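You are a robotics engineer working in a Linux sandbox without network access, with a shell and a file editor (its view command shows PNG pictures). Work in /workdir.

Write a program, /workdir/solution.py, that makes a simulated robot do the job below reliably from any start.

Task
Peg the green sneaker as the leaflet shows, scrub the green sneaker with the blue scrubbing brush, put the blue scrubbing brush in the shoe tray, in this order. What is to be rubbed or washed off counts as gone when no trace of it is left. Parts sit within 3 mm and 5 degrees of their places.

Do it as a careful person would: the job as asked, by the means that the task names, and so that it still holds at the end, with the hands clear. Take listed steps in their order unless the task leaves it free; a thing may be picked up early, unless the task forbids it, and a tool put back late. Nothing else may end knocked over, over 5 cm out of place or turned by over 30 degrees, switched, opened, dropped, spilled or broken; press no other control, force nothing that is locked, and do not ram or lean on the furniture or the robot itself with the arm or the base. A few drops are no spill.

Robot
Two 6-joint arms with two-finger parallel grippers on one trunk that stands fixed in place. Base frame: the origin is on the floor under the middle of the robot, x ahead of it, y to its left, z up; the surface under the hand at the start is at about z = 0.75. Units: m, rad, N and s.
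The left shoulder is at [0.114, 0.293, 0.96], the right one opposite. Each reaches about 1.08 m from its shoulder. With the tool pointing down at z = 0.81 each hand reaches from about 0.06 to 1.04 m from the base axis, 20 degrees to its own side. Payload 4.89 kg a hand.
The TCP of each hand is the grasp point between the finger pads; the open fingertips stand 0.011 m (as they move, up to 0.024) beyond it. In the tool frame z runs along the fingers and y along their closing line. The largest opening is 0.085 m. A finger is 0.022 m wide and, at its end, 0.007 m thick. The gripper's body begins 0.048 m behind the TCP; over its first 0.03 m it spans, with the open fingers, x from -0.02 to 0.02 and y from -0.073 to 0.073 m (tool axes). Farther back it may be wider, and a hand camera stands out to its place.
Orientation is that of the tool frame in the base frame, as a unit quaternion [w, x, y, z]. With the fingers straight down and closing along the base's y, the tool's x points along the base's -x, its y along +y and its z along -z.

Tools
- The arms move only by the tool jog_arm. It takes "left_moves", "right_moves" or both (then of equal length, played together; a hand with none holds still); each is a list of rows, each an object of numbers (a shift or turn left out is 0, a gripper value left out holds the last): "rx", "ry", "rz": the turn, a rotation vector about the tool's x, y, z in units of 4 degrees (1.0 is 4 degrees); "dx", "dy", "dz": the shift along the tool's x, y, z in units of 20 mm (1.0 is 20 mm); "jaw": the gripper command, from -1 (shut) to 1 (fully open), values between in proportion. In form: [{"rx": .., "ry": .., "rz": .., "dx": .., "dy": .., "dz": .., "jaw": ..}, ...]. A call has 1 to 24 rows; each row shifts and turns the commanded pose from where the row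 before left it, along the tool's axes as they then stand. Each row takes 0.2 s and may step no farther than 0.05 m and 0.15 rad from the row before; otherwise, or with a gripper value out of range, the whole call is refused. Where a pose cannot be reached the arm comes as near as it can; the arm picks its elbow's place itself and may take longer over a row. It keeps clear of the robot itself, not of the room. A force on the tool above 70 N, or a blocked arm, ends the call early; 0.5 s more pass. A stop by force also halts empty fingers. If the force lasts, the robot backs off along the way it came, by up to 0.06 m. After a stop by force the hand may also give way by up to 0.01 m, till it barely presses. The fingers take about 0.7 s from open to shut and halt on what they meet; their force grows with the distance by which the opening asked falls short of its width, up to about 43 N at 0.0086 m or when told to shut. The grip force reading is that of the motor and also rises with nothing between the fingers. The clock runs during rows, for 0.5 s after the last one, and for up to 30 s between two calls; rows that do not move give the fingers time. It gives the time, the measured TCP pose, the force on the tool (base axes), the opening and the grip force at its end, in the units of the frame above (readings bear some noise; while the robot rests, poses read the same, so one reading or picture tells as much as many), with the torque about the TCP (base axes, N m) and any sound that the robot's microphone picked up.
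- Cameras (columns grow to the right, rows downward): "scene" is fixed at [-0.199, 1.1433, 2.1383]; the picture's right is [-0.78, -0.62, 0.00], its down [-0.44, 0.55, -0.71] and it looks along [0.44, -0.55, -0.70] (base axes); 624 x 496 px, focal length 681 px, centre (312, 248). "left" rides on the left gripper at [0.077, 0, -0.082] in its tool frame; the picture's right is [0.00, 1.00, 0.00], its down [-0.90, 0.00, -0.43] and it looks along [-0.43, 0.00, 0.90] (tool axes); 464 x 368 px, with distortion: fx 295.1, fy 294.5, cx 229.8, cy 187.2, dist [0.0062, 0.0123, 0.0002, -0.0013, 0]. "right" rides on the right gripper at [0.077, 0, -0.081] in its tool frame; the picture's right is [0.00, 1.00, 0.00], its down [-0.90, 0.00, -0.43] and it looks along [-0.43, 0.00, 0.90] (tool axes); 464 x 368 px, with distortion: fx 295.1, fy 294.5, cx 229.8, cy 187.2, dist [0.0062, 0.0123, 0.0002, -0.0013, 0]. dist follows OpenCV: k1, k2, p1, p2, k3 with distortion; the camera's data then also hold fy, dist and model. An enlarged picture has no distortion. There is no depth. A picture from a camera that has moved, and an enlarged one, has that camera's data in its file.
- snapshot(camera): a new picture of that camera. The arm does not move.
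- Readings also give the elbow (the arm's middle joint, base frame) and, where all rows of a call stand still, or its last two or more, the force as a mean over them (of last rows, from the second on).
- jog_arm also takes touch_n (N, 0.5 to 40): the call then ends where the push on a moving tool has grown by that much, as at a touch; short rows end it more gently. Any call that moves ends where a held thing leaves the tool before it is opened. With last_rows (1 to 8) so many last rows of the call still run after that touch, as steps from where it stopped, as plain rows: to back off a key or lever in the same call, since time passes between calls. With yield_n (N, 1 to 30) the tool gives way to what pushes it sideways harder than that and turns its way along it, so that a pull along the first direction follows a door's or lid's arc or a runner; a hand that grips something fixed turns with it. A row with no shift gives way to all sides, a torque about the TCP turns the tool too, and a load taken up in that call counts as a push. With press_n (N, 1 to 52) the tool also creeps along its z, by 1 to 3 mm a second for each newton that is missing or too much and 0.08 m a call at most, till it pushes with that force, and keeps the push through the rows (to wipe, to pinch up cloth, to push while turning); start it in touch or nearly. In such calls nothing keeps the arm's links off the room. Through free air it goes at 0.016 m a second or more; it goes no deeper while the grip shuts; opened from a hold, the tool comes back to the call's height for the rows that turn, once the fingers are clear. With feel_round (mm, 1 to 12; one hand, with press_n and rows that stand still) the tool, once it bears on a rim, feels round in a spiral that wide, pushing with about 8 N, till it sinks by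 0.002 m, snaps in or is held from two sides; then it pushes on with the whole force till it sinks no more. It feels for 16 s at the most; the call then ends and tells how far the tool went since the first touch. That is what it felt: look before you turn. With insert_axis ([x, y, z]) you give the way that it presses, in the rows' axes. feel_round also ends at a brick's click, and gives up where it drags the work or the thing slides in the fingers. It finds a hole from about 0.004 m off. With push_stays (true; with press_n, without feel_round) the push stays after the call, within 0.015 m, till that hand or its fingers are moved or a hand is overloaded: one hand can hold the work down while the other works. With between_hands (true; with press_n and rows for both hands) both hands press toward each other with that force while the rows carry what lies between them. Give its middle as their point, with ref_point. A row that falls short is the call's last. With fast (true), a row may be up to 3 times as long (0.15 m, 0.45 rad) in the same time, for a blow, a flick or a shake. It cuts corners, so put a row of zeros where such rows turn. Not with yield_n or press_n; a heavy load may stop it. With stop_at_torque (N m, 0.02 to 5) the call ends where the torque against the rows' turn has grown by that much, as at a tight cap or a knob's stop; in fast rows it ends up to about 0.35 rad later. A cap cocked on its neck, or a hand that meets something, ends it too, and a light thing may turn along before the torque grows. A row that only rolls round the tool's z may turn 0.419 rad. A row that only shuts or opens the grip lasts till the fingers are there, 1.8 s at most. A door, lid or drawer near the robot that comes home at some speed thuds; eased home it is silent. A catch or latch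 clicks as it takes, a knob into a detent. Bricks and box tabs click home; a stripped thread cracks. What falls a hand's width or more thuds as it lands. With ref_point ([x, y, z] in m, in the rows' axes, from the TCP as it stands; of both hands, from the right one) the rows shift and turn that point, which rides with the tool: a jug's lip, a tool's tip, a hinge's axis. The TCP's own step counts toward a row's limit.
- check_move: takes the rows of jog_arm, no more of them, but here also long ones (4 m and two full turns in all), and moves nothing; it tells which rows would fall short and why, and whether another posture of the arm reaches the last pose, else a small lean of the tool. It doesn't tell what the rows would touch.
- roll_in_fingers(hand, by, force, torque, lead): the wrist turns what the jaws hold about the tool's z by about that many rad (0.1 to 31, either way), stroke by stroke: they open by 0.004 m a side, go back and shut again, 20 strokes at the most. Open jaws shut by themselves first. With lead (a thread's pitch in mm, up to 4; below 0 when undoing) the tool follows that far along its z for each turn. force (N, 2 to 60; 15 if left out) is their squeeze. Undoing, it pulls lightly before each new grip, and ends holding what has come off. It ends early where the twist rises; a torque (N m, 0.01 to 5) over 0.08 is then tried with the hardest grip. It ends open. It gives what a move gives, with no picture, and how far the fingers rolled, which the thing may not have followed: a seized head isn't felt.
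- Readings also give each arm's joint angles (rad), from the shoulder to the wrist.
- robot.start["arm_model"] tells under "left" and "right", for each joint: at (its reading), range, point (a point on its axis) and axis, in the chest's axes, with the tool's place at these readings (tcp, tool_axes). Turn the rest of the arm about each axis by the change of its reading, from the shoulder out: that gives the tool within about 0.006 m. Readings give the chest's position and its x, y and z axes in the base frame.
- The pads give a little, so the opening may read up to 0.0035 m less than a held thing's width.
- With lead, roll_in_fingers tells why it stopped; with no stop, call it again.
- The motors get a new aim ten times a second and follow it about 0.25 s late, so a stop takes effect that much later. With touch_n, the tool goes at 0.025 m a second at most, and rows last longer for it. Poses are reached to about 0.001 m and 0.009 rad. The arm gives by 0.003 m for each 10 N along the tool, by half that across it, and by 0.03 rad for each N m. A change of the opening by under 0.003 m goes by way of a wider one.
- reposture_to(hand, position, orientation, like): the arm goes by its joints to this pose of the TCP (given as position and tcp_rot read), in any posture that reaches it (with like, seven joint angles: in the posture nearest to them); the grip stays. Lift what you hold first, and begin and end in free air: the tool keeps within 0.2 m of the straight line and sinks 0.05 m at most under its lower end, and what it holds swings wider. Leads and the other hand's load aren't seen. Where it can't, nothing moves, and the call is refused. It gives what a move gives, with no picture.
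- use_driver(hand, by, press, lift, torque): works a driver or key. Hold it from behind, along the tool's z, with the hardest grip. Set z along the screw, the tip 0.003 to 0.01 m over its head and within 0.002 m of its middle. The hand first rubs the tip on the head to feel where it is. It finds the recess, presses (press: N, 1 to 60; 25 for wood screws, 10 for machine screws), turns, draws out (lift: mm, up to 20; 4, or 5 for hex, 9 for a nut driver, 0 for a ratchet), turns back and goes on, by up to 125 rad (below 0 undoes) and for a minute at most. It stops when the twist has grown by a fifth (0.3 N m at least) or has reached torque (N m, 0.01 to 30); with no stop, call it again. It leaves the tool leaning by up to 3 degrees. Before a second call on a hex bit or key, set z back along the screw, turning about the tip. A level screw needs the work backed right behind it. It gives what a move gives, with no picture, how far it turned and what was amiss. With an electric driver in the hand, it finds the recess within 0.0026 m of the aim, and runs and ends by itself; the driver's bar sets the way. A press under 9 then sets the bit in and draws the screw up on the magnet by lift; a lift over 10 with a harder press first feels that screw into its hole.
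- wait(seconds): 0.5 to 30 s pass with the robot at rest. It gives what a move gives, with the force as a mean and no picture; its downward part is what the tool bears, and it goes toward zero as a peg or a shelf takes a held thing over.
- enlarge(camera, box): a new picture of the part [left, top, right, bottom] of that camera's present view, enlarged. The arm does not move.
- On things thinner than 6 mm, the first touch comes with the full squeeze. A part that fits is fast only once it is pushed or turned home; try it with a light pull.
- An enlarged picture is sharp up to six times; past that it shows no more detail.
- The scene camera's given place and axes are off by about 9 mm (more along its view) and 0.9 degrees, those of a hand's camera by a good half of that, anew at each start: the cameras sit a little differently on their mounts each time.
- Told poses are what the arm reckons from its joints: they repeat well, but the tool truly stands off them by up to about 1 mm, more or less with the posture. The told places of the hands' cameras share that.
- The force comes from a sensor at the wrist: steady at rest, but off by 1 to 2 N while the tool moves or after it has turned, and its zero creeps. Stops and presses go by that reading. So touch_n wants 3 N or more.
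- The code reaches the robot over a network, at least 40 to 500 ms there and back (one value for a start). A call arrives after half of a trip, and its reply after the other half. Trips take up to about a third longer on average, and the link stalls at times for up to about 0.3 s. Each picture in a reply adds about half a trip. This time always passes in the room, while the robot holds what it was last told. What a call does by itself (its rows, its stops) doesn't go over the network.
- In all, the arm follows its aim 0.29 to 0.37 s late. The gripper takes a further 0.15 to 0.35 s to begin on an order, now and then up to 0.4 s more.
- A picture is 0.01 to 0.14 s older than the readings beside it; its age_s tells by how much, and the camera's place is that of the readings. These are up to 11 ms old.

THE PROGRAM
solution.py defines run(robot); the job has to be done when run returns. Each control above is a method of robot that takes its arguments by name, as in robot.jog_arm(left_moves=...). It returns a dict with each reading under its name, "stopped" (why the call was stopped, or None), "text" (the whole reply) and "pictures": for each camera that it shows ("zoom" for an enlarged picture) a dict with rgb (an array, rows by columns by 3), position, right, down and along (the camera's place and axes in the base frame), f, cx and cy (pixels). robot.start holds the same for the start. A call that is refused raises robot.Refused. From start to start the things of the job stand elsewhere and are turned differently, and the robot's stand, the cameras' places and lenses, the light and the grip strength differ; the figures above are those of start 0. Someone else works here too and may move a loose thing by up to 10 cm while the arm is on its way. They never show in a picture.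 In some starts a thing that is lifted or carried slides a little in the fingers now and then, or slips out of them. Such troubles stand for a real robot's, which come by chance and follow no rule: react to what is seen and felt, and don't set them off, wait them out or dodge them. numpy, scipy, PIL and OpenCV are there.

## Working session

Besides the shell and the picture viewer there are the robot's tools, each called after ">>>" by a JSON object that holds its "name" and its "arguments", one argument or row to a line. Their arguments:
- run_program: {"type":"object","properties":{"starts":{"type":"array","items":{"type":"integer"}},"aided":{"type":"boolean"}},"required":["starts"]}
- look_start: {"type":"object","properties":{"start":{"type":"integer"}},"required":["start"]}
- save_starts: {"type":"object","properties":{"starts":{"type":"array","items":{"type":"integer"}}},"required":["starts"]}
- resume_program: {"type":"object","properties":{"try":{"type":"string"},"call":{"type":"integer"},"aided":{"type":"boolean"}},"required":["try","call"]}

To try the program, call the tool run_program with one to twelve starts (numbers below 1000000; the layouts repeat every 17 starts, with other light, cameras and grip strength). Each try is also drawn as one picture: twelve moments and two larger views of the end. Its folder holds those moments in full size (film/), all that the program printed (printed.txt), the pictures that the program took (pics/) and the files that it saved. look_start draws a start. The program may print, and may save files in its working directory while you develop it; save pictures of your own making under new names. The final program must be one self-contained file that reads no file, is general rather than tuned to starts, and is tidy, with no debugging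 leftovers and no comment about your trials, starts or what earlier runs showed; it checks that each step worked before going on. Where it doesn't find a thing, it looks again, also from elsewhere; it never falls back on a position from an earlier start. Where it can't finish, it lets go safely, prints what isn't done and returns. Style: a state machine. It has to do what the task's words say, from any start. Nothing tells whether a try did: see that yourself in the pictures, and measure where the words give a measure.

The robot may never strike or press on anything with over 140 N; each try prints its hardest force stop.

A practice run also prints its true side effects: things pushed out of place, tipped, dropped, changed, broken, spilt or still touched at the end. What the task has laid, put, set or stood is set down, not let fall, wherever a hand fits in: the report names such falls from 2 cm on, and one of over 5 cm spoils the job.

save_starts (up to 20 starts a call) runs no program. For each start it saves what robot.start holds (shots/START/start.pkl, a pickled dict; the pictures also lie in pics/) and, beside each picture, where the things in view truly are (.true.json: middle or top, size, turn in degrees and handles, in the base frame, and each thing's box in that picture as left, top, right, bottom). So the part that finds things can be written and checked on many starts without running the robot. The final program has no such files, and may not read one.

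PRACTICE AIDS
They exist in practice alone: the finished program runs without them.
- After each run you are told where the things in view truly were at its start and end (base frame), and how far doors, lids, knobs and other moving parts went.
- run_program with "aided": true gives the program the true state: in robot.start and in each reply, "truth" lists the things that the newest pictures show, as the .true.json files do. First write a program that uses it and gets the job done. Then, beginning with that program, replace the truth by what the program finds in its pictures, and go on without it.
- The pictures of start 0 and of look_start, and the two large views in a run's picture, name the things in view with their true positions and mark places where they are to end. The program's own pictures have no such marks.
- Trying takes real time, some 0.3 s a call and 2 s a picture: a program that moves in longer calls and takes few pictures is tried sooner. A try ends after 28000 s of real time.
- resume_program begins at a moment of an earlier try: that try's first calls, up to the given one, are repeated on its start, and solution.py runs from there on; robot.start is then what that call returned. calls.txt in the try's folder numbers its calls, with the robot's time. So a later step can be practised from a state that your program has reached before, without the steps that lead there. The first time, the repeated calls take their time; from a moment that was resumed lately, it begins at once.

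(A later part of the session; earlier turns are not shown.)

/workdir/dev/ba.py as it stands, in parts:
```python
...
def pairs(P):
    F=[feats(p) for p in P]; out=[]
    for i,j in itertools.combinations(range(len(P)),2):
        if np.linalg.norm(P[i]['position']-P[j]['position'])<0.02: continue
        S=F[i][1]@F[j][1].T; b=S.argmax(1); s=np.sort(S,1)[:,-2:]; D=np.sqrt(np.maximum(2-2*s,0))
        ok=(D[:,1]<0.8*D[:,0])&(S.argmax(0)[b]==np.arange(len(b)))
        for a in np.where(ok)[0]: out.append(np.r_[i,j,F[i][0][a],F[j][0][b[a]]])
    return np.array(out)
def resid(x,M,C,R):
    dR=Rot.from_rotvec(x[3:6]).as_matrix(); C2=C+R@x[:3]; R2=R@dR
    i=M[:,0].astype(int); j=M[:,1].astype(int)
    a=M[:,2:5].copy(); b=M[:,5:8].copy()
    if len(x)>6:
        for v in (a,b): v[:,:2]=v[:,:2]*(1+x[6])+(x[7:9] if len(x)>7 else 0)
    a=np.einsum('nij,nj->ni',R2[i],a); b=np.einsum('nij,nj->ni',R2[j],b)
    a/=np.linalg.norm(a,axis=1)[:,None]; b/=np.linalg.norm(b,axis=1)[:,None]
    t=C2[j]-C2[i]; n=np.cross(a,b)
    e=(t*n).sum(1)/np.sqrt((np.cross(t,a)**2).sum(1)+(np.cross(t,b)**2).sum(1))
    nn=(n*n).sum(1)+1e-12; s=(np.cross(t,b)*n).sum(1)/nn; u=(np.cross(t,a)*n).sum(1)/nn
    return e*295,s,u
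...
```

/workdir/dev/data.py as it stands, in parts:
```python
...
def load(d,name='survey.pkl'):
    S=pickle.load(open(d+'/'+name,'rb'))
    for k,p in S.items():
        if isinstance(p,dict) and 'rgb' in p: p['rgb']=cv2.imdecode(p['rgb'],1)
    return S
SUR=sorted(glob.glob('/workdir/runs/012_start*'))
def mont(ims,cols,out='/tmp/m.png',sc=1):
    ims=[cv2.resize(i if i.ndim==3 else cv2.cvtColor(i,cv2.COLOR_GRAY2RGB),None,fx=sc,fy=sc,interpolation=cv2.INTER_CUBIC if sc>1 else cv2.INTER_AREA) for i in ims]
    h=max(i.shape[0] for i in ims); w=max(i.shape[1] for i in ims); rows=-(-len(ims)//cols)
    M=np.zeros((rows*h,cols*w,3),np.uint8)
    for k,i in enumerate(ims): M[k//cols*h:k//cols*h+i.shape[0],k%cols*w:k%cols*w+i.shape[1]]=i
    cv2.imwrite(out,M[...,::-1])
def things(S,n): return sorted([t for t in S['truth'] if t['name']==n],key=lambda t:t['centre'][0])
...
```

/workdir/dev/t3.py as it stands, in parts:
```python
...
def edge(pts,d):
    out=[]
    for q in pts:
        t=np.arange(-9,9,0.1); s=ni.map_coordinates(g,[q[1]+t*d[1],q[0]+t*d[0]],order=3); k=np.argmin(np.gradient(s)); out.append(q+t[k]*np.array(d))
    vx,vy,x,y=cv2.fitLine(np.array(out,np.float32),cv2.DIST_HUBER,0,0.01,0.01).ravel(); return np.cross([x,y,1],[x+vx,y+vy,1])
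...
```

View /tmp/m.png

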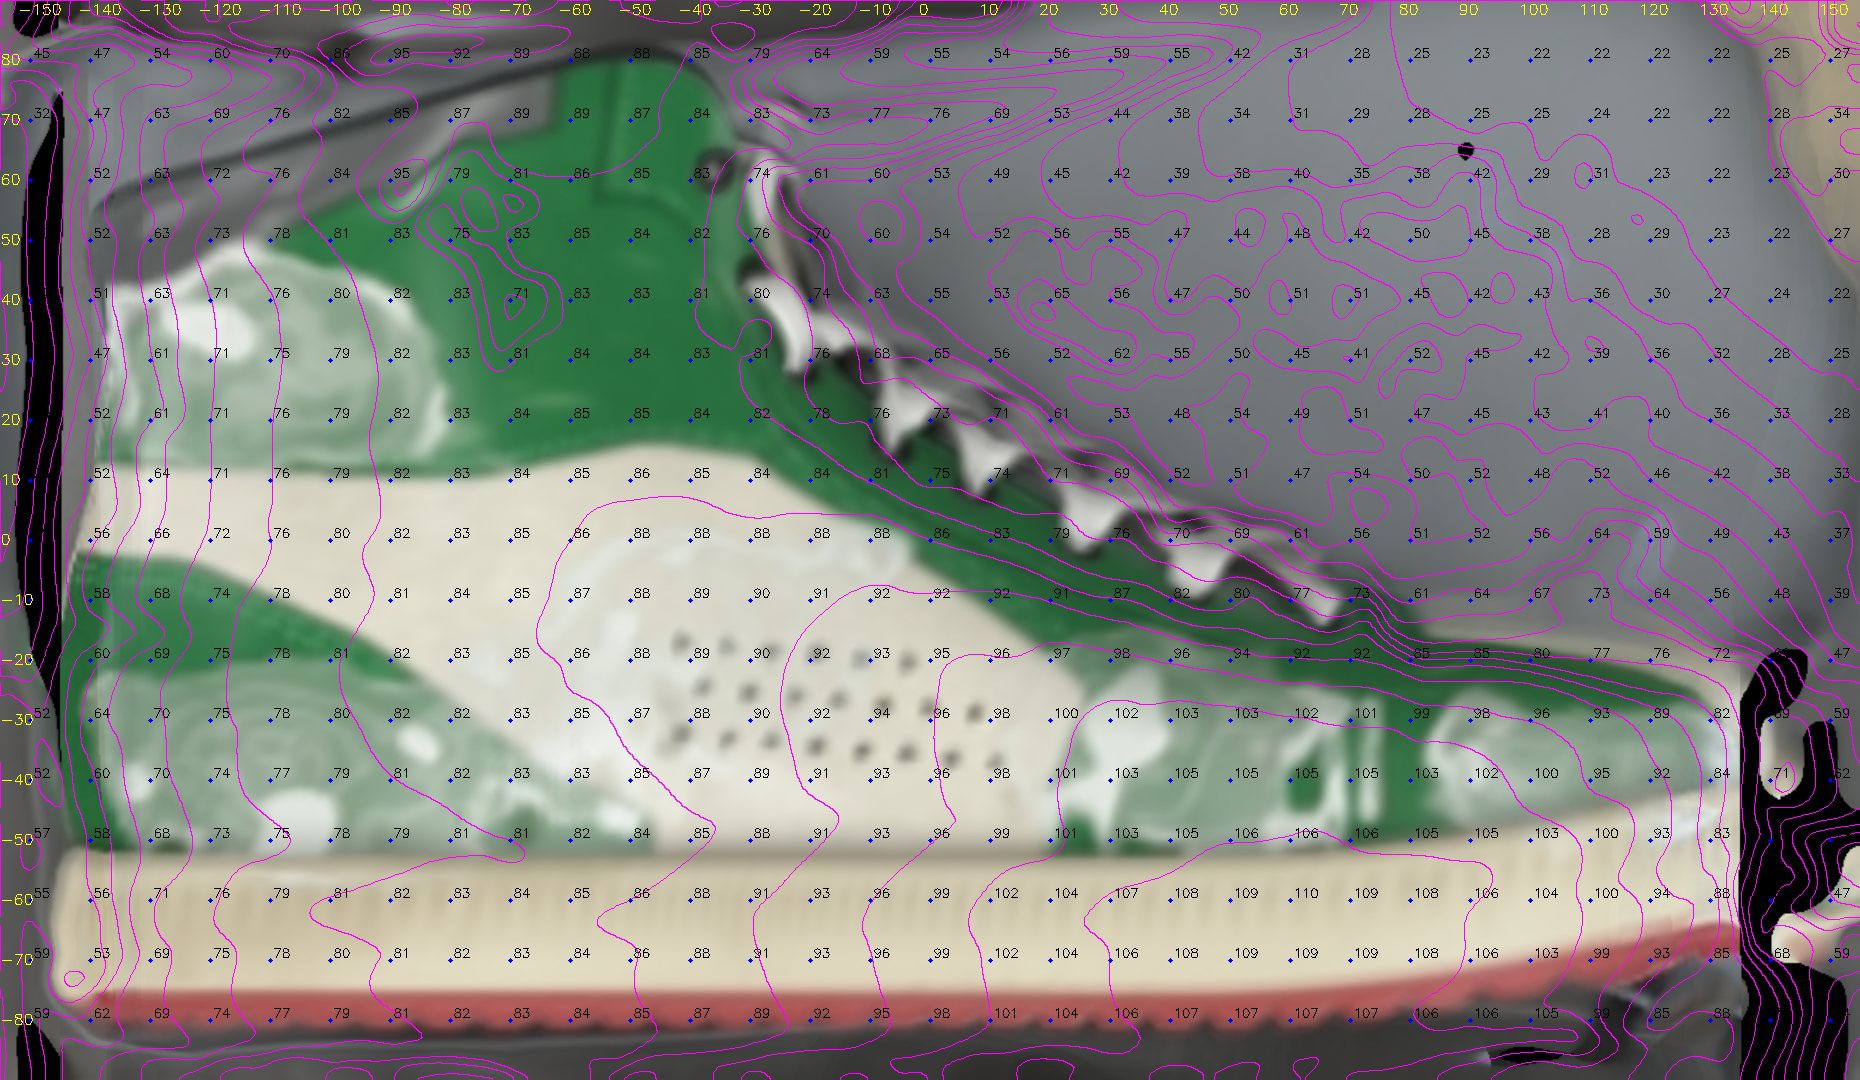

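```bash
mkdir -p /workdir/dev/src; cd /workdir/dev/src; cat > a_head.py <<'E'
"""Peg the green sneaker in its cradle, scrub it, and lay the brush in the shoe tray.

Lengths are in millimetres and angles in degrees; a pose is a 4 x 4 matrix in the base frame.
Things are found by fitting their outlines to the pictures of the two hand cameras.
"""
import itertools
from collections import Counter, namedtuple

import cv2
import numpy as np
from numpy.linalg import inv, norm
from scipy.optimize import least_squares
from scipy.spatial.transform import Rotation

TABLE = 750.0


# ---------------------------------------------------------------- poses

def frame(rotation, position):
    pose = np.eye(4)
    pose[:3, :3], pose[:3, 3] = rotation, position
    return pose


def shift(x=0.0, y=0.0, z=0.0):
    return frame(np.eye(3), (x, y, z))


def twist(step):
    """The pose of a shift step[:3] and a rotation vector step[3:]."""
    return frame(Rotation.from_rotvec(step[3:], degrees=True).as_matrix(), step[:3])


def untwist(pose):
    return np.r_[pose[:3, 3], Rotation.from_matrix(pose[:3, :3]).as_rotvec(degrees=True)]


def turn(x=0.0, y=0.0, z=0.0):
    return twist(np.array([0, 0, 0, x, y, z], float))


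def down(heading=0.0, lean=0.0, roll=0.0):
    """Fingers down and closing across the heading; a lean brings the wrist back."""
    return turn(z=heading) @ turn(x=roll) @ turn(y=180 - lean)


def spot(pose):
    return shift(*pose[:3, 3])


def yaw_of(pose):
    return np.degrees(np.arctan2(pose[1, 0], pose[0, 0]))


def tilt_of(pose):
    return np.degrees(np.arccos(np.clip(pose[2, 2], -1, 1)))


def wrap(angle, middle=0.0, period=360.0):
    return (angle - middle + period / 2) % period + middle - period / 2


def apply(pose, points):
    return np.asarray(points, float) @ pose[:3, :3].T + pose[:3, 3]


def apart(a, b):
    """The level distance between two poses."""
    return norm(a[:2, 3] - b[:2, 3])


def resample(path, step):
    """Evenly spaced rows along a path whose first three columns are a place."""
    path = np.asarray(path, float)
    run = np.r_[0, np.cumsum(norm(np.diff(path[:, :3], axis=0), axis=1))]
    marks = np.linspace(0, run[-1], int(run[-1] / step) + 2)
    return np.column_stack([np.interp(marks, run, column) for column in path.T])


def box(x, y, z):
    return np.array(list(itertools.product(x, y, z)), float)


def ring(x, y, z, radius, count=16):
    angle = np.linspace(0, 2 * np.pi, count + 1)
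    return np.c_[x + radius * np.cos(angle), y + radius * np.sin(angle), np.full(count + 1, z)]


E
cat > c_vision.py <<'E'
# ---------------------------------------------------------------- seeing

def camera_pose(picture):
    axes = np.column_stack([picture[key] for key in ("right", "down", "along")])
    return frame(Rotation.from_matrix(axes).as_matrix(), 1000 * np.asarray(picture["position"]))


def finger_outlines(gap):
    """Convex bodies in the tool frame that cover the fingers and their links."""
    half = gap / 2
    tip = np.interp(gap, (0, 45, 85), (25, 23, 13))
    finger = np.r_[box((-12, 12), (half - 1, half + 9), (tip,)),
                   box((-14, 14), (half - 1, half + 20), (tip - 42,))]
    links = np.r_[box((-16, 16), (half - 1, half + 34), (tip - 42,)), box((-21, 21), (0, 70), (-55,))]
    return [body * (1, side, 1) for body in (finger, links) for side in (1, -1)]


class View:
    """One picture of a hand camera, with what the fingers hide marked as unseen."""

    def __init__(self, picture, correction, mount, gap, hidden=()):
        self.told = camera_pose(picture)
        self.pose = self.told @ correction
        self.tool = self.told @ inv(mount)
        self.rgb = picture["rgb"]
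        self.matrix = np.array([[picture["f"], 0, picture["cx"] - 0.5],
                                [0, picture.get("fy", picture["f"]), picture["cy"] - 0.5], [0, 0, 1]])
        self.dist = np.asarray(picture.get("dist", np.zeros(5)), float)
        self.free = np.full(self.rgb.shape[:2], 255, np.uint8)
        for body in [*finger_outlines(gap), *hidden]:
            pixels = self.project(apply(self.tool, body))
            cv2.fillConvexPoly(self.free, cv2.convexHull(pixels.astype(np.int32)), 0)
        self.image = cv2.GaussianBlur(np.sqrt(self.rgb.astype(np.float32) / 255), (0, 0), 0.7)
        self.image[self.free == 0] = np.nan

    def depth(self, points):
        return np.maximum((points - self.pose[:3, 3]) @ self.pose[:3, 2], 5.0)

    def project(self, points):
        flat = (points - self.pose[:3, 3]) @ self.pose[:3, :2] / self.depth(points)[..., None]
        x, y = flat[..., 0], flat[..., 1]
        k1, k2, p1, p2 = self.dist[:4]
        r = np.minimum(x * x + y * y, 1.5)
        gain = 1 + k1 * r + k2 * r * r
        flat = np.stack([x * gain + 2 * p1 * x * y + p2 * (r + 2 * x * x),
                         y * gain + 2 * p2 * x * y + p1 * (r + 2 * y * y)], -1)
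        return flat * np.diag(self.matrix)[:2] + self.matrix[:2, 2]

    def sample(self, pixels):
        """Colours at a 2-D array of pixels; NaN where nothing is seen."""
        return cv2.remap(self.image, pixels.astype(np.float32), None, cv2.INTER_LINEAR,
                         borderValue=(np.nan,) * 3)


def calibrate(views):
    """The camera's true pose on its mount, from the features that pairs of views share."""
    sift = cv2.SIFT_create(contrastThreshold=0.015, enable_precise_upscale=True)
    rays, marks = [], []
    for view in views:
        grey = cv2.createCLAHE(2.0, (4, 4)).apply(cv2.cvtColor(view.rgb, cv2.COLOR_RGB2GRAY))
        keys, mark = sift.detectAndCompute(grey, cv2.erode(view.free, np.ones((15, 15))))
        flat = cv2.undistortPoints(np.array([[key.pt] for key in keys]), view.matrix, view.dist)
        rays.append(np.c_[flat[:, 0], np.ones(len(keys))])
        marks.append(np.sqrt(mark / mark.sum(1, keepdims=True)))
    pairs = []
    for i, j in itertools.combinations(range(len(views)), 2):
        gap = np.sqrt(np.maximum(2 - 2 * marks[i] @ marks[j].T, 0))
        best, (first, second) = gap.argmin(1), np.sort(gap, 1)[:, :2].T
        good = np.flatnonzero((first < 0.8 * second) & (gap.argmin(0)[best] == np.arange(len(best))))
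        pairs += [np.r_[i, j, rays[i][k], rays[j][best[k]]] for k in good]
    pairs = np.array(pairs)
    told = np.array([view.told for view in views])

    def misses(step, pairs):
        """By how many pixels each pair of rays fails to meet, and how far off it does."""
        one, two = (told @ twist(step))[pairs[:, :2].astype(int).T]
        a = np.einsum("nij,nj->ni", one[:, :3, :3], pairs[:, 2:5] / norm(pairs[:, 2:5], axis=1)[:, None])
        b = np.einsum("nij,nj->ni", two[:, :3, :3], pairs[:, 5:8] / norm(pairs[:, 5:8], axis=1)[:, None])
        base, normal = two[:, :3, 3] - one[:, :3, 3], np.cross(a, b)
        spread = np.hypot(norm(np.cross(base, a), axis=1), norm(np.cross(base, b), axis=1))
        reach = (np.cross(base, b) * normal).sum(1) / ((normal ** 2).sum(1) + 1e-12)
        return views[0].matrix[0, 0] * (base * normal).sum(1) / (spread + 1e-9), reach

    step = np.zeros(6)
    for limit, scale in ((15, 3), (4, 1), (1.5, 0.4)):
        miss, reach = misses(step, pairs)
        kept = pairs[(abs(miss) < limit) & (reach > 150) & (reach < 650)]
        _, group, size = np.unique(kept[:, :2] @ (100, 1), return_inverse=True, return_counts=True)
        weight = np.sqrt(np.minimum(1, 60 / size[group]))
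        step = least_squares(
            lambda s: np.r_[weight * np.arcsinh(misses(s, kept)[0] / scale), s / (8, 8, 8, 1, 1, 1)], step).x
    return twist(step), len(kept)


def edge_samples(view, shape, pose):
    """Points on the shape's edges, the picture's directions across them, and their tints."""
    paths = [(resample(line, shape.step), tint) for line, tint in shape.lines]
    for body, tint in shape.bodies:
        hull = cv2.convexHull(view.project(apply(pose, body)).astype(np.float32),
                              clockwise=True, returnPoints=False)[:, 0]
        paths.append((resample(body[np.r_[hull, hull[0]]], shape.step), tint))
    points = np.concatenate([(path[1:] + path[:-1]) / 2 for path, _ in paths])
    along = np.concatenate([np.diff(view.project(apply(pose, path)), axis=0) for path, _ in paths])
    tints = np.concatenate([np.tile(tint, (len(path) - 1, 1)) for path, tint in paths])
    return points, along[:, ::-1] * (1, -1) / (norm(along, axis=1)[:, None] + 1e-9), tints


def find_edges(view, shape, pose, reach):
    """For each sample in view: its point, normal, edge pixel, edge strength and pixels per mm."""
    points, normals, tints = edge_samples(view, shape, pose)
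    pixels = view.project(apply(pose, points))
    scale = view.matrix[0, 0] / view.depth(apply(pose, points))
    span = np.maximum(reach * scale, 2.0)[:, None]
    width = np.maximum(0.7 * scale, 1.5)[:, None]
    offsets = span * np.linspace(-1, 1, 41)
    before, after = (view.sample(pixels[:, None] + (offsets + side)[..., None] * normals[:, None])
                     for side in (-width, width))
    rise = np.einsum("nmc,nc->nm", after - before, tints)
    seen = np.isfinite(rise[:, 20])
    rise = np.fmax(rise, 0)
    near = (rise * np.exp(-0.7 * (offsets / span) ** 2)).argmax(1)
    peak = np.where(abs(np.arange(41) - near[:, None]) <= 1.5 * width / span * 20, rise, 0)
    strength = peak.max(1)
    peak = np.maximum(peak - 0.75 * strength[:, None], 0) + 1e-12
    found = pixels + normals * ((peak * offsets).sum(1) / peak.sum(1))[:, None]
    return [column[seen] for column in (points, normals, found, strength, scale)]


def fit(views, shape, start, slack=LYING, reach=6.0):
    """Refine a pose on the edges. Returns it and the share of edges that bear it out."""
    def errors(step, edges):
        pose = start @ twist(step)
        return np.concatenate([((view.project(apply(pose, points)) - found) * normals).sum(1)
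                               / np.maximum(0.5 * scale, 0.7)
                               for view, (points, normals, found, _, scale) in zip(views, edges)])

    step = np.zeros(6)
    for span in np.geomspace(reach, 2.0, 8):
        edges = [find_edges(view, shape, start @ twist(step), span) for view in views]
        strength = np.concatenate([edge[3] for edge in edges])
        if len(strength) < 12:
            return start, 0.0
        for _ in range(3):
            error = errors(step, edges)
            slope = np.column_stack([errors(step + nudge, edges) - error for nudge in 0.01 * np.eye(6)]) / 0.01
            weight = np.clip(2 * strength - 0.3, 0, 1) / (1 + (error / (0.5 * span)) ** 2) ** 2
            prior = 4 / np.square(slack)
            step = step - np.linalg.solve(slope.T @ (weight[:, None] * slope) + np.diag(prior),
                                          slope.T @ (weight * error) + prior * step)
    pose = start @ twist(step)
    total = sum(len(edge_samples(view, shape, pose)[0]) for view in views)
    borne = (strength > 0.25) & (abs(errors(step, edges)) < 2.0)
    return pose, borne.sum() / max(len(borne), 0.5 * total)


def search(view, shape, centre, span, count=4):
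    """Rough poses, best first, at which the shape's probes respond within span of a place."""
    cell = shape.cell
    places = np.array([probe[:2] for probe in shape.probes], float)
    size = 2 * int(span / cell) + 1
    rim = int(norm(places[..., :2], axis=2).max() / cell) + 2
    axis = cell * (np.arange(size + 2 * rim) - size // 2 - rim)
    layers = {}

    def layer(place, tint):
        key = (round(place[2]), tint)
        if key not in layers:
            grid = np.stack(np.meshgrid(axis, axis, [place[2]], indexing="ij"), -1)[:, :, 0]
            layers[key] = view.sample(view.project(grid + (*centre[:2, 3], shape.base))) @ np.float32(tint)
        i, j = rim + np.round(place[:2] / cell).astype(int)
        return layers[key][i:i + size, j:j + size]

    best, best_yaw = np.zeros((2, size, size), np.float32)
    for yaw in shape.yaws:
        score = sum(np.minimum(np.fmax(layer(inner, probe[2]) - layer(outer, probe[2]), 0), 0.7)
                    for (inner, outer), probe in zip(apply(turn(z=yaw), places), shape.probes))
        best_yaw[score > best] = yaw
        best = np.maximum(best, score)
    best, poses = cv2.GaussianBlur(best, (0, 0), 0.7), []
    for _ in range(count):
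        i, j = np.unravel_index(best.argmax(), best.shape)
        if best[i, j] < 0.25 * len(places):
            break
        x, y = centre[:2, 3] + axis[[rim + i, rim + j]]
        poses.append(shift(x, y, shape.base) @ turn(z=best_yaw[i, j]))
        cv2.circle(best, (int(j), int(i)), int(18 / cell), 0, -1)
    return poses


def detect(view, shape, centre, span, count=4):
    """The poses of all things of a shape that the view shows near a place, best first."""
    found = []
    fits = [fit([view], shape, rough) for rough in search(view, shape, centre, span, count)]
    for pose, share in sorted(fits, key=lambda entry: -entry[1]):
        if share >= shape.need and all(apart(pose, other) > 20 for other in found):
            found.append(pose)
    return found


E
cat > b_shapes.py <<'E'
# ---------------------------------------------------------------- what the things look like

# A tint weighs the square roots of red, green and blue so that an edge of the thing reads about 1.
GREEN, RED, BLUE = (-8, 8, 0), (5, -5, 0), (-4, 0, 4)
YELLOW, PALE_BLUE = (1.5, 3, -4.5), (-2, 0, 5)
LIGHT, DARK = (2, 2, 2), (-2.5, -1.5, -0.5)

# lines: edges on the surface, with the tint on their left as seen from above;
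# bodies: convex parts whose outline shows; probes: pairs of points, the first richer in the tint;
# base: the height at which it lies; cell, yaws: the search's grid; step: the edges' sampling;
# need: the share of edges that must be found. Each frame has its origin under the thing's middle.
Shape = namedtuple("Shape", "lines bodies probes base cell yaws step need")

# How far a fit may leave its start: shifts and turns in the thing's own axes.
LYING = (30, 30, 1, 0.3, 0.3, 15)


def dot_probes(x, y, z, radius, tint):
    return [((x, y, z), tuple(point), tint) for point in ring(x, y, z, radius, 4)[:4]]


def side_probes(lines, margin, step):
    probes = []
    for line, tint in lines:
        path = resample(line, step)
        for a, b in zip(path, path[1:]):
            middle = np.r_[(a + b)[:2] / 2, 10 * np.round((a + b)[2] / 20)]
            left = np.cross((0, 0, 1), b - a) * margin / norm((b - a)[:2])
            probes.append((middle + left, middle - left, tint))
    return probes


# The cradle: x runs from heel to toe, y away from the fence.
SOCKETS = {"heel": (-163.2, -23.0), "lace": (4.5, 45.0), "toe": (163.8, -54.8)}
SOCKET_TOP = 24.0
CRADLE = Shape(
    lines=[(ring(x, y, SOCKET_TOP, 5), DARK) for x, y in SOCKETS.values()]
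    + [([(-180, -115, 20), (180, -115, 20)], LIGHT), ([(195, -100, 20), (195, 100, 20)], LIGHT),
       ([(180, 115, 20), (-180, 115, 20)], LIGHT), ([(-195, 100, 20), (-195, -100, 20)], LIGHT)],
    bodies=[(box((-134.5, 134.5), (-101, -91), (4, 58)), BLUE)],
    probes=[((x, -96, 55), (x, -96 + side, 55), BLUE) for x in (-125, -60, 60, 125) for side in (-45, 45)]
    + [((x, -96, 55), (1.3 * x, -96, 55), BLUE) for x in (-128, 128, -122, 122)]
    + [((0.95 * x, y, 20), (1.05 * x, y, 20), LIGHT) for x in (-195, 195) for y in (-70, 0, 70)]
    + [((x, 107, 20), (x, 123, 20), LIGHT) for x in (-160, -80, 0, 80, 160)],
    base=TABLE, cell=4, yaws=np.arange(-180, 180, 3), step=4, need=0.5)

# A bar lies along x and has a hole near each end.
BAR_BODY = box((-83, 83), (-15, 15), (0, 18))
BAR = Shape(
    lines=[(ring(x, 0, 18, 3.5), DARK) for x in (-55, 55)] * 4,
    bodies=[(BAR_BODY, DARK)],
    probes=[probe for x in (-55, 55) for probe in dot_probes(x, 0, 18, 9, DARK)] * 2
    + [((x, 0, 18), (x, side, 18), DARK) for x in (-70, -20, 20, 70) for side in (-24, 24)],
    base=TABLE + 4, cell=1.5, yaws=np.arange(0, 180, 2), step=3, need=0.45)

# A peg's frame is at its shoulder, over the pin.
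PEG_BODY = np.concatenate([ring(0, 0, z, radius, 24) for z, radius in ((0, 11), (67, 11), (71, 8))])
PEG = Shape(
    lines=[], bodies=[(PEG_BODY, YELLOW)],
    probes=[((0, 0, z), tuple(point), YELLOW) for z in (5, 35, 65) for point in ring(0, 0, z, 22, 4)[:4]]
    + [((0, 0, 65), (0, 0, 110), YELLOW), ((0, 0, 5), (0, 0, -45), YELLOW)] * 2,
    base=TABLE + 26, cell=3, yaws=[0], step=3, need=0.55)

# The sneaker lies on its side: x runs to the toe, y from the sole to the collar.
SNEAKER_LINES = [
    ([(130, -64, 85), (120, -66, 93), (105, -69, 104), (80, -72.5, 107), (50, -75, 107), (20, -75.3, 104),
      (-20, -75.3, 92), (-60, -75.3, 84), (-100, -75.3, 79), (-120, -75.3, 74), (-135, -75.3, 63)], RED),
    ([(-138, -52, 60), (-120, -52.3, 73), (-100, -52.3, 78), (-50, -52.3, 84)], GREEN),
    ([(-50, -46, 84), (-88, -22, 82), (-100, -14, 80), (-120, -5, 73), (-136, -3, 60)], GREEN),
    ([(-135, 12, 58), (-120, 11.5, 71), (-100, 10.5, 79), (-75, 10.5, 84), (-45, 16, 85), (-28, 13, 84),
      (0, -4, 89), (18, -17, 96), (25, -26, 100), (21, -50, 101)], GREEN),
    ([(26, -52.5, 102), (60, -52.5, 106), (85, -50, 105), (105, -46, 100), (120, -43.5, 92)], GREEN),
    ([(-63, 77, 88), (-63, 69, 88), (-85, 61, 84), (-105, 51, 80)], GREEN)]
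SNEAKER = Shape(
    lines=SNEAKER_LINES, bodies=[],
    probes=side_probes(SNEAKER_LINES[1:], 7, 22)
    + [((x, y, 80), (-40, -8, 80), GREEN) for x, y in ((-50, 35), (-55, 60), (-75, 50))],
    base=TABLE + 4, cell=3, yaws=np.arange(-180, 180, 3), step=3, need=0.55)

# The brush: x runs from the head to the tail, z from the back to the bristles.
BRUSH_SIDE = [(-115, 0, 6), (-111, 11, 6), (-98, 21, 6), (-79, 23.5, 6), (-60, 20, 6), (-45, 11, 6), (-20, 8, 6),
              (10, 9.5, 6), (40, 10, 6), (90, 7, 6), (112, 6, 6), (116, 0, 6)]
BRUSH_LINES = [(BRUSH_SIDE[::-1], PALE_BLUE), (np.multiply(BRUSH_SIDE, (1, -1, 1)), PALE_BLUE)]
BRUSH = Shape(
    lines=BRUSH_LINES, bodies=[],
    probes=side_probes(BRUSH_LINES, 6, 20)
    + [((x, 0, 10), (x, side, 10), BLUE) for x in (-25, 15, 55) for side in (-20, 20)],
    base=TABLE, cell=3, yaws=np.arange(-180, 180, 3), step=3, need=0.55)

TRAY_LINES = [([(-150, -105, 12), (150, -105, 12)], LIGHT), ([(170, -85, 12), (170, 85, 12)], LIGHT),
              ([(150, 105, 12), (-150, 105, 12)], LIGHT), ([(-170, 85, 12), (-170, -85, 12)], LIGHT)]
TRAY = Shape(
    lines=TRAY_LINES, bodies=[], probes=side_probes(TRAY_LINES, 8, 45),
    base=TABLE, cell=4, yaws=np.arange(0, 180, 3), step=6, need=0.55)


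E
cd ..; cat > lib.py <<'E'
import glob,pickle,os,sys,time
exec(''.join(open(f).read() for f in sorted(glob.glob('/workdir/dev/src/[a-d]_*.py'))))
from data import load,SUR,mont,things
np.set_printoptions(precision=2,suppress=True,linewidth=170)
MOUNT=frame(np.array([[0,1,0],[-0.9028,0,-0.43],[-0.43,0,0.9028]]).T,(76.8,0,-82))
def mk(p,corr=np.eye(4),gap=85,hidden=()): return View(p,corr,MOUNT,gap,hidden)
def draw(view,shape,pose,im=None,sc=2,col=(255,0,255)):
    if im is None:
        im=view.rgb.copy(); c,_=cv2.findContours(255-view.free,cv2.RETR_LIST,cv2.CHAIN_APPROX_NONE); cv2.drawContours(im,c,-1,(255,0,0),1)
        im=cv2.resize(im,None,fx=sc,fy=sc,interpolation=cv2.INTER_CUBIC)
    if shape is not None:
      P,N,T=edge_samples(view,shape,pose)
      for u in view.project(apply(pose,P)): cv2.circle(im,tuple(((u+0.5)*sc-0.5).round().astype(int).tolist()),0 if sc<2 else 1,col,-1)
    return im
def tpose(t,z,dyaw=0): return shift(t['centre'][0]*1000,t['centre'][1]*1000,z)@turn(z=t['yaw']+dyaw)
def cals():
    if os.path.exists('/workdir/dev/cal2.pkl'): return pickle.load(open('/workdir/dev/cal2.pkl','rb'))
    C={}
    for d in SUR:
        S=load(d); C[d]=dict(l=calibrate([mk(S[k]) for k in 'o0 o1 s0 s1 s2 s3 s4 s5 s6 s7 c0 c1 c2 r0 r2'.split()])[0],r=calibrate([mk(S['b%d'%k]) for k in range(6)])[0])
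    pickle.dump(C,open('/workdir/dev/cal2.pkl','wb')); return C
E
cat > u1.py <<'E'
from lib import *
C=cals(); old=pickle.load(open('cal.pkl','rb'))
for d in SUR:
    S=load(d); t=time.time(); c,n=calibrate([mk(S[k]) for k in 'o0 o1 s0 s1 s2 s6'.split()]); x=old[d]['x']
    print(d[-2:],untwist(C[d]['l']),np.r_[x[:3]*1000,np.degrees(x[3:6])]-untwist(C[d]['l']),untwist(c)-untwist(C[d]['l']),n,round(time.time()-t,1))
E
python u1.py
```

```text
18 [ 3.7   0.33  7.84 -0.07  0.07  0.21] [-0.11 -0.21 -0.07 -0.04  0.02 -0.03] [ 0.23 -0.56 -1.04 -0.05 -0.01 -0.04] 757 0.4
19 [-3.11 -3.23  6.93  0.21 -0.51 -0.26] [-0.02 -0.03  0.16 -0.01  0.    0.01] [ 0.05 -0.29  0.26 -0.04 -0.03  0.02] 809 0.4
20 [-0.68  4.82  6.08 -0.21 -0.16  0.19] [ 0.05  0.09 -0.14  0.01 -0.01  0.02] [-0.33  0.63 -1.14  0.09  0.05 -0.12] 607 0.4
21 [-5.44 -1.99 -4.09 -0.23 -0.02  0.51] [ 0.03  0.01 -0.14 -0.   -0.01  0.  ] [ 0.07 -0.28 -0.63 -0.06 -0.01 -0.01] 738 0.4
22 [-3.54  0.3  -1.13 -0.01 -0.18 -0.19] [-0.09  0.08  0.06  0.01  0.01 -0.01] [-0.3   0.08 -0.28  0.01  0.04  0.01] 818 0.4
23 [ 1.3  -3.69  3.15  0.46 -0.19  0.6 ] [ 0.09 -0.03  0.03  0.   -0.02  0.  ] [ 0.39 -0.2  -0.22 -0.05 -0.04 -0.01] 848 0.3
24 [-5.26 -0.76  6.09 -0.19 -0.09 -0.6 ] [ 0.09 -0.01 -0.16 -0.   -0.02  0.  ] [ 0.18 -0.58  0.06 -0.08 -0.01 -0.02] 902 0.3
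26 [-0.68  4.14  7.05  0.32  0.11  0.14] [ 0.06 -0.08 -0.05 -0.01 -0.02 -0.  ] [-0.03  0.51  1.41  0.12  0.03  0.02] 827 0.4
28 [ 1.47  3.41  0.24  0.02  0.2  -0.06] [ 0.1   0.01  0.04  0.   -0.02 -0.  ] [ 0.01 -0.35  1.34 -0.02  0.01  0.01] 833 0.3
29 [ 1.38  0.87  0.04 -0.33  0.18  0.11] [ 0.01 -0.05  0.22 -0.01 -0.   -0.02] [ 0.39  0.36  0.08  0.06 -0.07  0.13] 883 0.3
32 [ 1.84 -5.75 -7.41  0.06  0.12 -0.08] [ 0.06  0.14 -0.19  0.02 -0.01  0.01] [0.06 0.25 0.86 0.05 0.01 0.05] 630 0.3
33 [ 0.58 -1.17 -4.09 -0.17 -0.38  0.01] [ 0.    0.1  -0.06  0.02 -0.   -0.01] [ 0.29  0.27  0.79  0.03 -0.04  0.  ] 609 0.4
```

```bash
cd /workdir/dev; cat > u2.py <<'E'
from lib import *
C=cals()
what=sys.argv[1]
spec={'cradle':(CRADLE,'scrubbing cradle',0,['o1','c0','c1','c2'],'l',250),'sneaker':(SNEAKER,'green sneaker',0,['o0','s0','sz','s1','s2','s4','s6'],'l',200),'bar':(BAR,'rest bar',0,['o0','o1','r0','r1','r2'],'l',130),
 'peg':(PEG,'holding peg',0,['o0','o1','r0','r1','r2'],'l',150),'brush':(BRUSH,'blue scrubbing brush',0,['b0','b1','b2','b3','b5'],'r',200),'tray':(TRAY,'shoe tray',90,['o0','s0','s3'],'l',150)}[what]
shape,name,dy,keys,h,span=spec; ims=[]
for d in SUR:
    S=load(d); T=[tpose(t,shape.base,dy) for t in things(S,name)]; out=[]; t0=time.time()
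    for k in keys:
        v=mk(S[k],C[d][h]); c=T[0]@shift(20,-30,0)
        R=search(v,shape,c,span,4 if len(T)==1 else 6); F=sorted([fit([v],shape,r) for r in R],key=lambda e:-e[1])
        s=k+':'
        for t in T:
            g=[f for f in F if apart(f[0],t)<12 and (what=='peg' or abs(wrap(yaw_of(f[0])-yaw_of(t),0,180 if what in('bar','tray') else 360))<10)]
            if g: e=untwist(inv(t)@g[0][0]); s+='(%.1f,%.1f,%.1f|%.1f q%.2f)'%(*e[:3],0 if what=='peg' else wrap(yaw_of(g[0][0])-yaw_of(t),0,180),g[0][1])
            else: s+='(MISS)'
        bad=[f[1] for f in F if all(apart(f[0],t)>=20 for t in T)]
        if bad: s+='f%.2f'%max(bad)
        out.append(s)
        if d in (SUR[0],SUR[3]) and len(keys)<6 or d==SUR[3]:
            im=draw(v,None,None,sc=1.3)
            for f in F: draw(v,shape,f[0],im,1.3,(255,0,255) if f[1]>shape.need else (0,255,255))
            ims.append(im)
    print(d[-2:],' '.join(out),'%.1fs'%((time.time()-t0)/len(keys)))
mont(ims,3)
E
python u2.py cradle
```

```text
18 o1:(-0.2,-0.3,3.7|0.4 q1.00) c0:(-1.0,-0.2,2.0|0.3 q0.92)f0.51 c1:(-0.6,-0.2,2.8|0.3 q0.72) c2:(-0.0,-0.7,2.7|0.5 q0.97)f0.84 0.2s
19 o1:(-1.4,0.6,2.6|0.3 q0.89)f0.51 c0:(-1.0,0.9,1.4|0.3 q0.96)f0.54 c1:(-1.5,0.6,1.3|0.1 q0.81)f0.16 c2:(-1.0,0.1,1.7|0.3 q0.81)f0.67 0.2s
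20 o1:(0.6,1.6,2.2|-0.3 q0.89)f0.41 c0:(0.7,1.1,1.3|-0.4 q0.97)f0.53 c1:(0.8,1.4,1.9|-0.5 q0.82) c2:(1.4,0.7,1.4|-0.3 q0.98)f0.11 0.2s
21 o1:(0.1,1.5,1.9|0.2 q0.95) c0:(-0.1,0.9,1.5|0.1 q0.96)f0.52 c1:(-0.1,0.6,1.7|0.0 q0.79) c2:(9.9,0.3,2.1|0.2 q0.67)f0.69 0.2s
22 o1:(1.7,-0.1,2.6|-0.1 q0.96) c0:(1.8,-0.2,1.5|-0.2 q0.98)f0.53 c1:(1.5,-0.1,1.7|-0.1 q0.81) c2:(1.8,-0.2,1.6|-0.1 q0.84)f0.43 0.2s
23 o1:(-0.5,0.6,2.6|0.1 q0.87) c0:(-0.3,0.5,2.2|0.0 q0.96)f0.53 c1:(-0.2,0.2,2.0|-0.0 q0.80) c2:(9.9,-0.4,2.5|0.1 q0.70)f0.70 0.2s
24 o1:(-0.2,-0.3,2.0|0.0 q0.91)f0.61 c0:(-0.1,-0.1,0.4|-0.1 q0.94)f0.54 c1:(0.4,-0.0,0.7|-0.1 q0.81)f0.60 c2:(1.0,-0.6,1.0|0.1 q0.82)f0.68 0.2s
26 o1:(0.6,0.5,2.7|0.2 q0.99)f0.11 c0:(-0.1,0.2,3.1|0.1 q0.88)f0.52 c1:(-0.2,0.3,2.8|-0.1 q0.81) c2:(10.6,-0.6,3.3|0.1 q0.82)f0.88 0.2s
28 o1:(-0.5,-0.8,3.1|-0.0 q0.99) c0:(-0.2,-0.4,1.8|-0.0 q0.96)f0.52 c1:(-0.2,-0.2,1.8|-0.2 q0.77) c2:(0.4,-1.4,1.9|-0.0 q0.97)f0.87 0.2s
29 o1:(-0.3,0.5,2.9|0.0 q0.96) c0:(-0.8,0.7,2.7|-0.2 q0.90)f0.51 c1:(-0.8,-0.2,2.8|-0.2 q0.79)f0.20 c2:(-0.3,-0.6,3.0|-0.0 q0.97)f0.89 0.2s
32 o1:(-0.6,1.1,3.1|0.0 q0.79)f0.45 c0:(-0.6,0.8,2.2|0.1 q0.95)f0.50 c1:(-0.7,1.2,2.1|-0.0 q0.79)f0.14 c2:(-0.7,0.9,2.0|0.0 q0.83)f0.59 0.2s
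33 o1:(-1.4,1.4,3.0|0.0 q0.86)f0.40 c0:(-1.4,1.4,2.3|0.0 q0.97)f0.52 c1:(-1.3,1.0,2.8|-0.1 q0.80) c2:(-1.1,1.0,2.4|-0.0 q0.83)f0.74 0.2s
```

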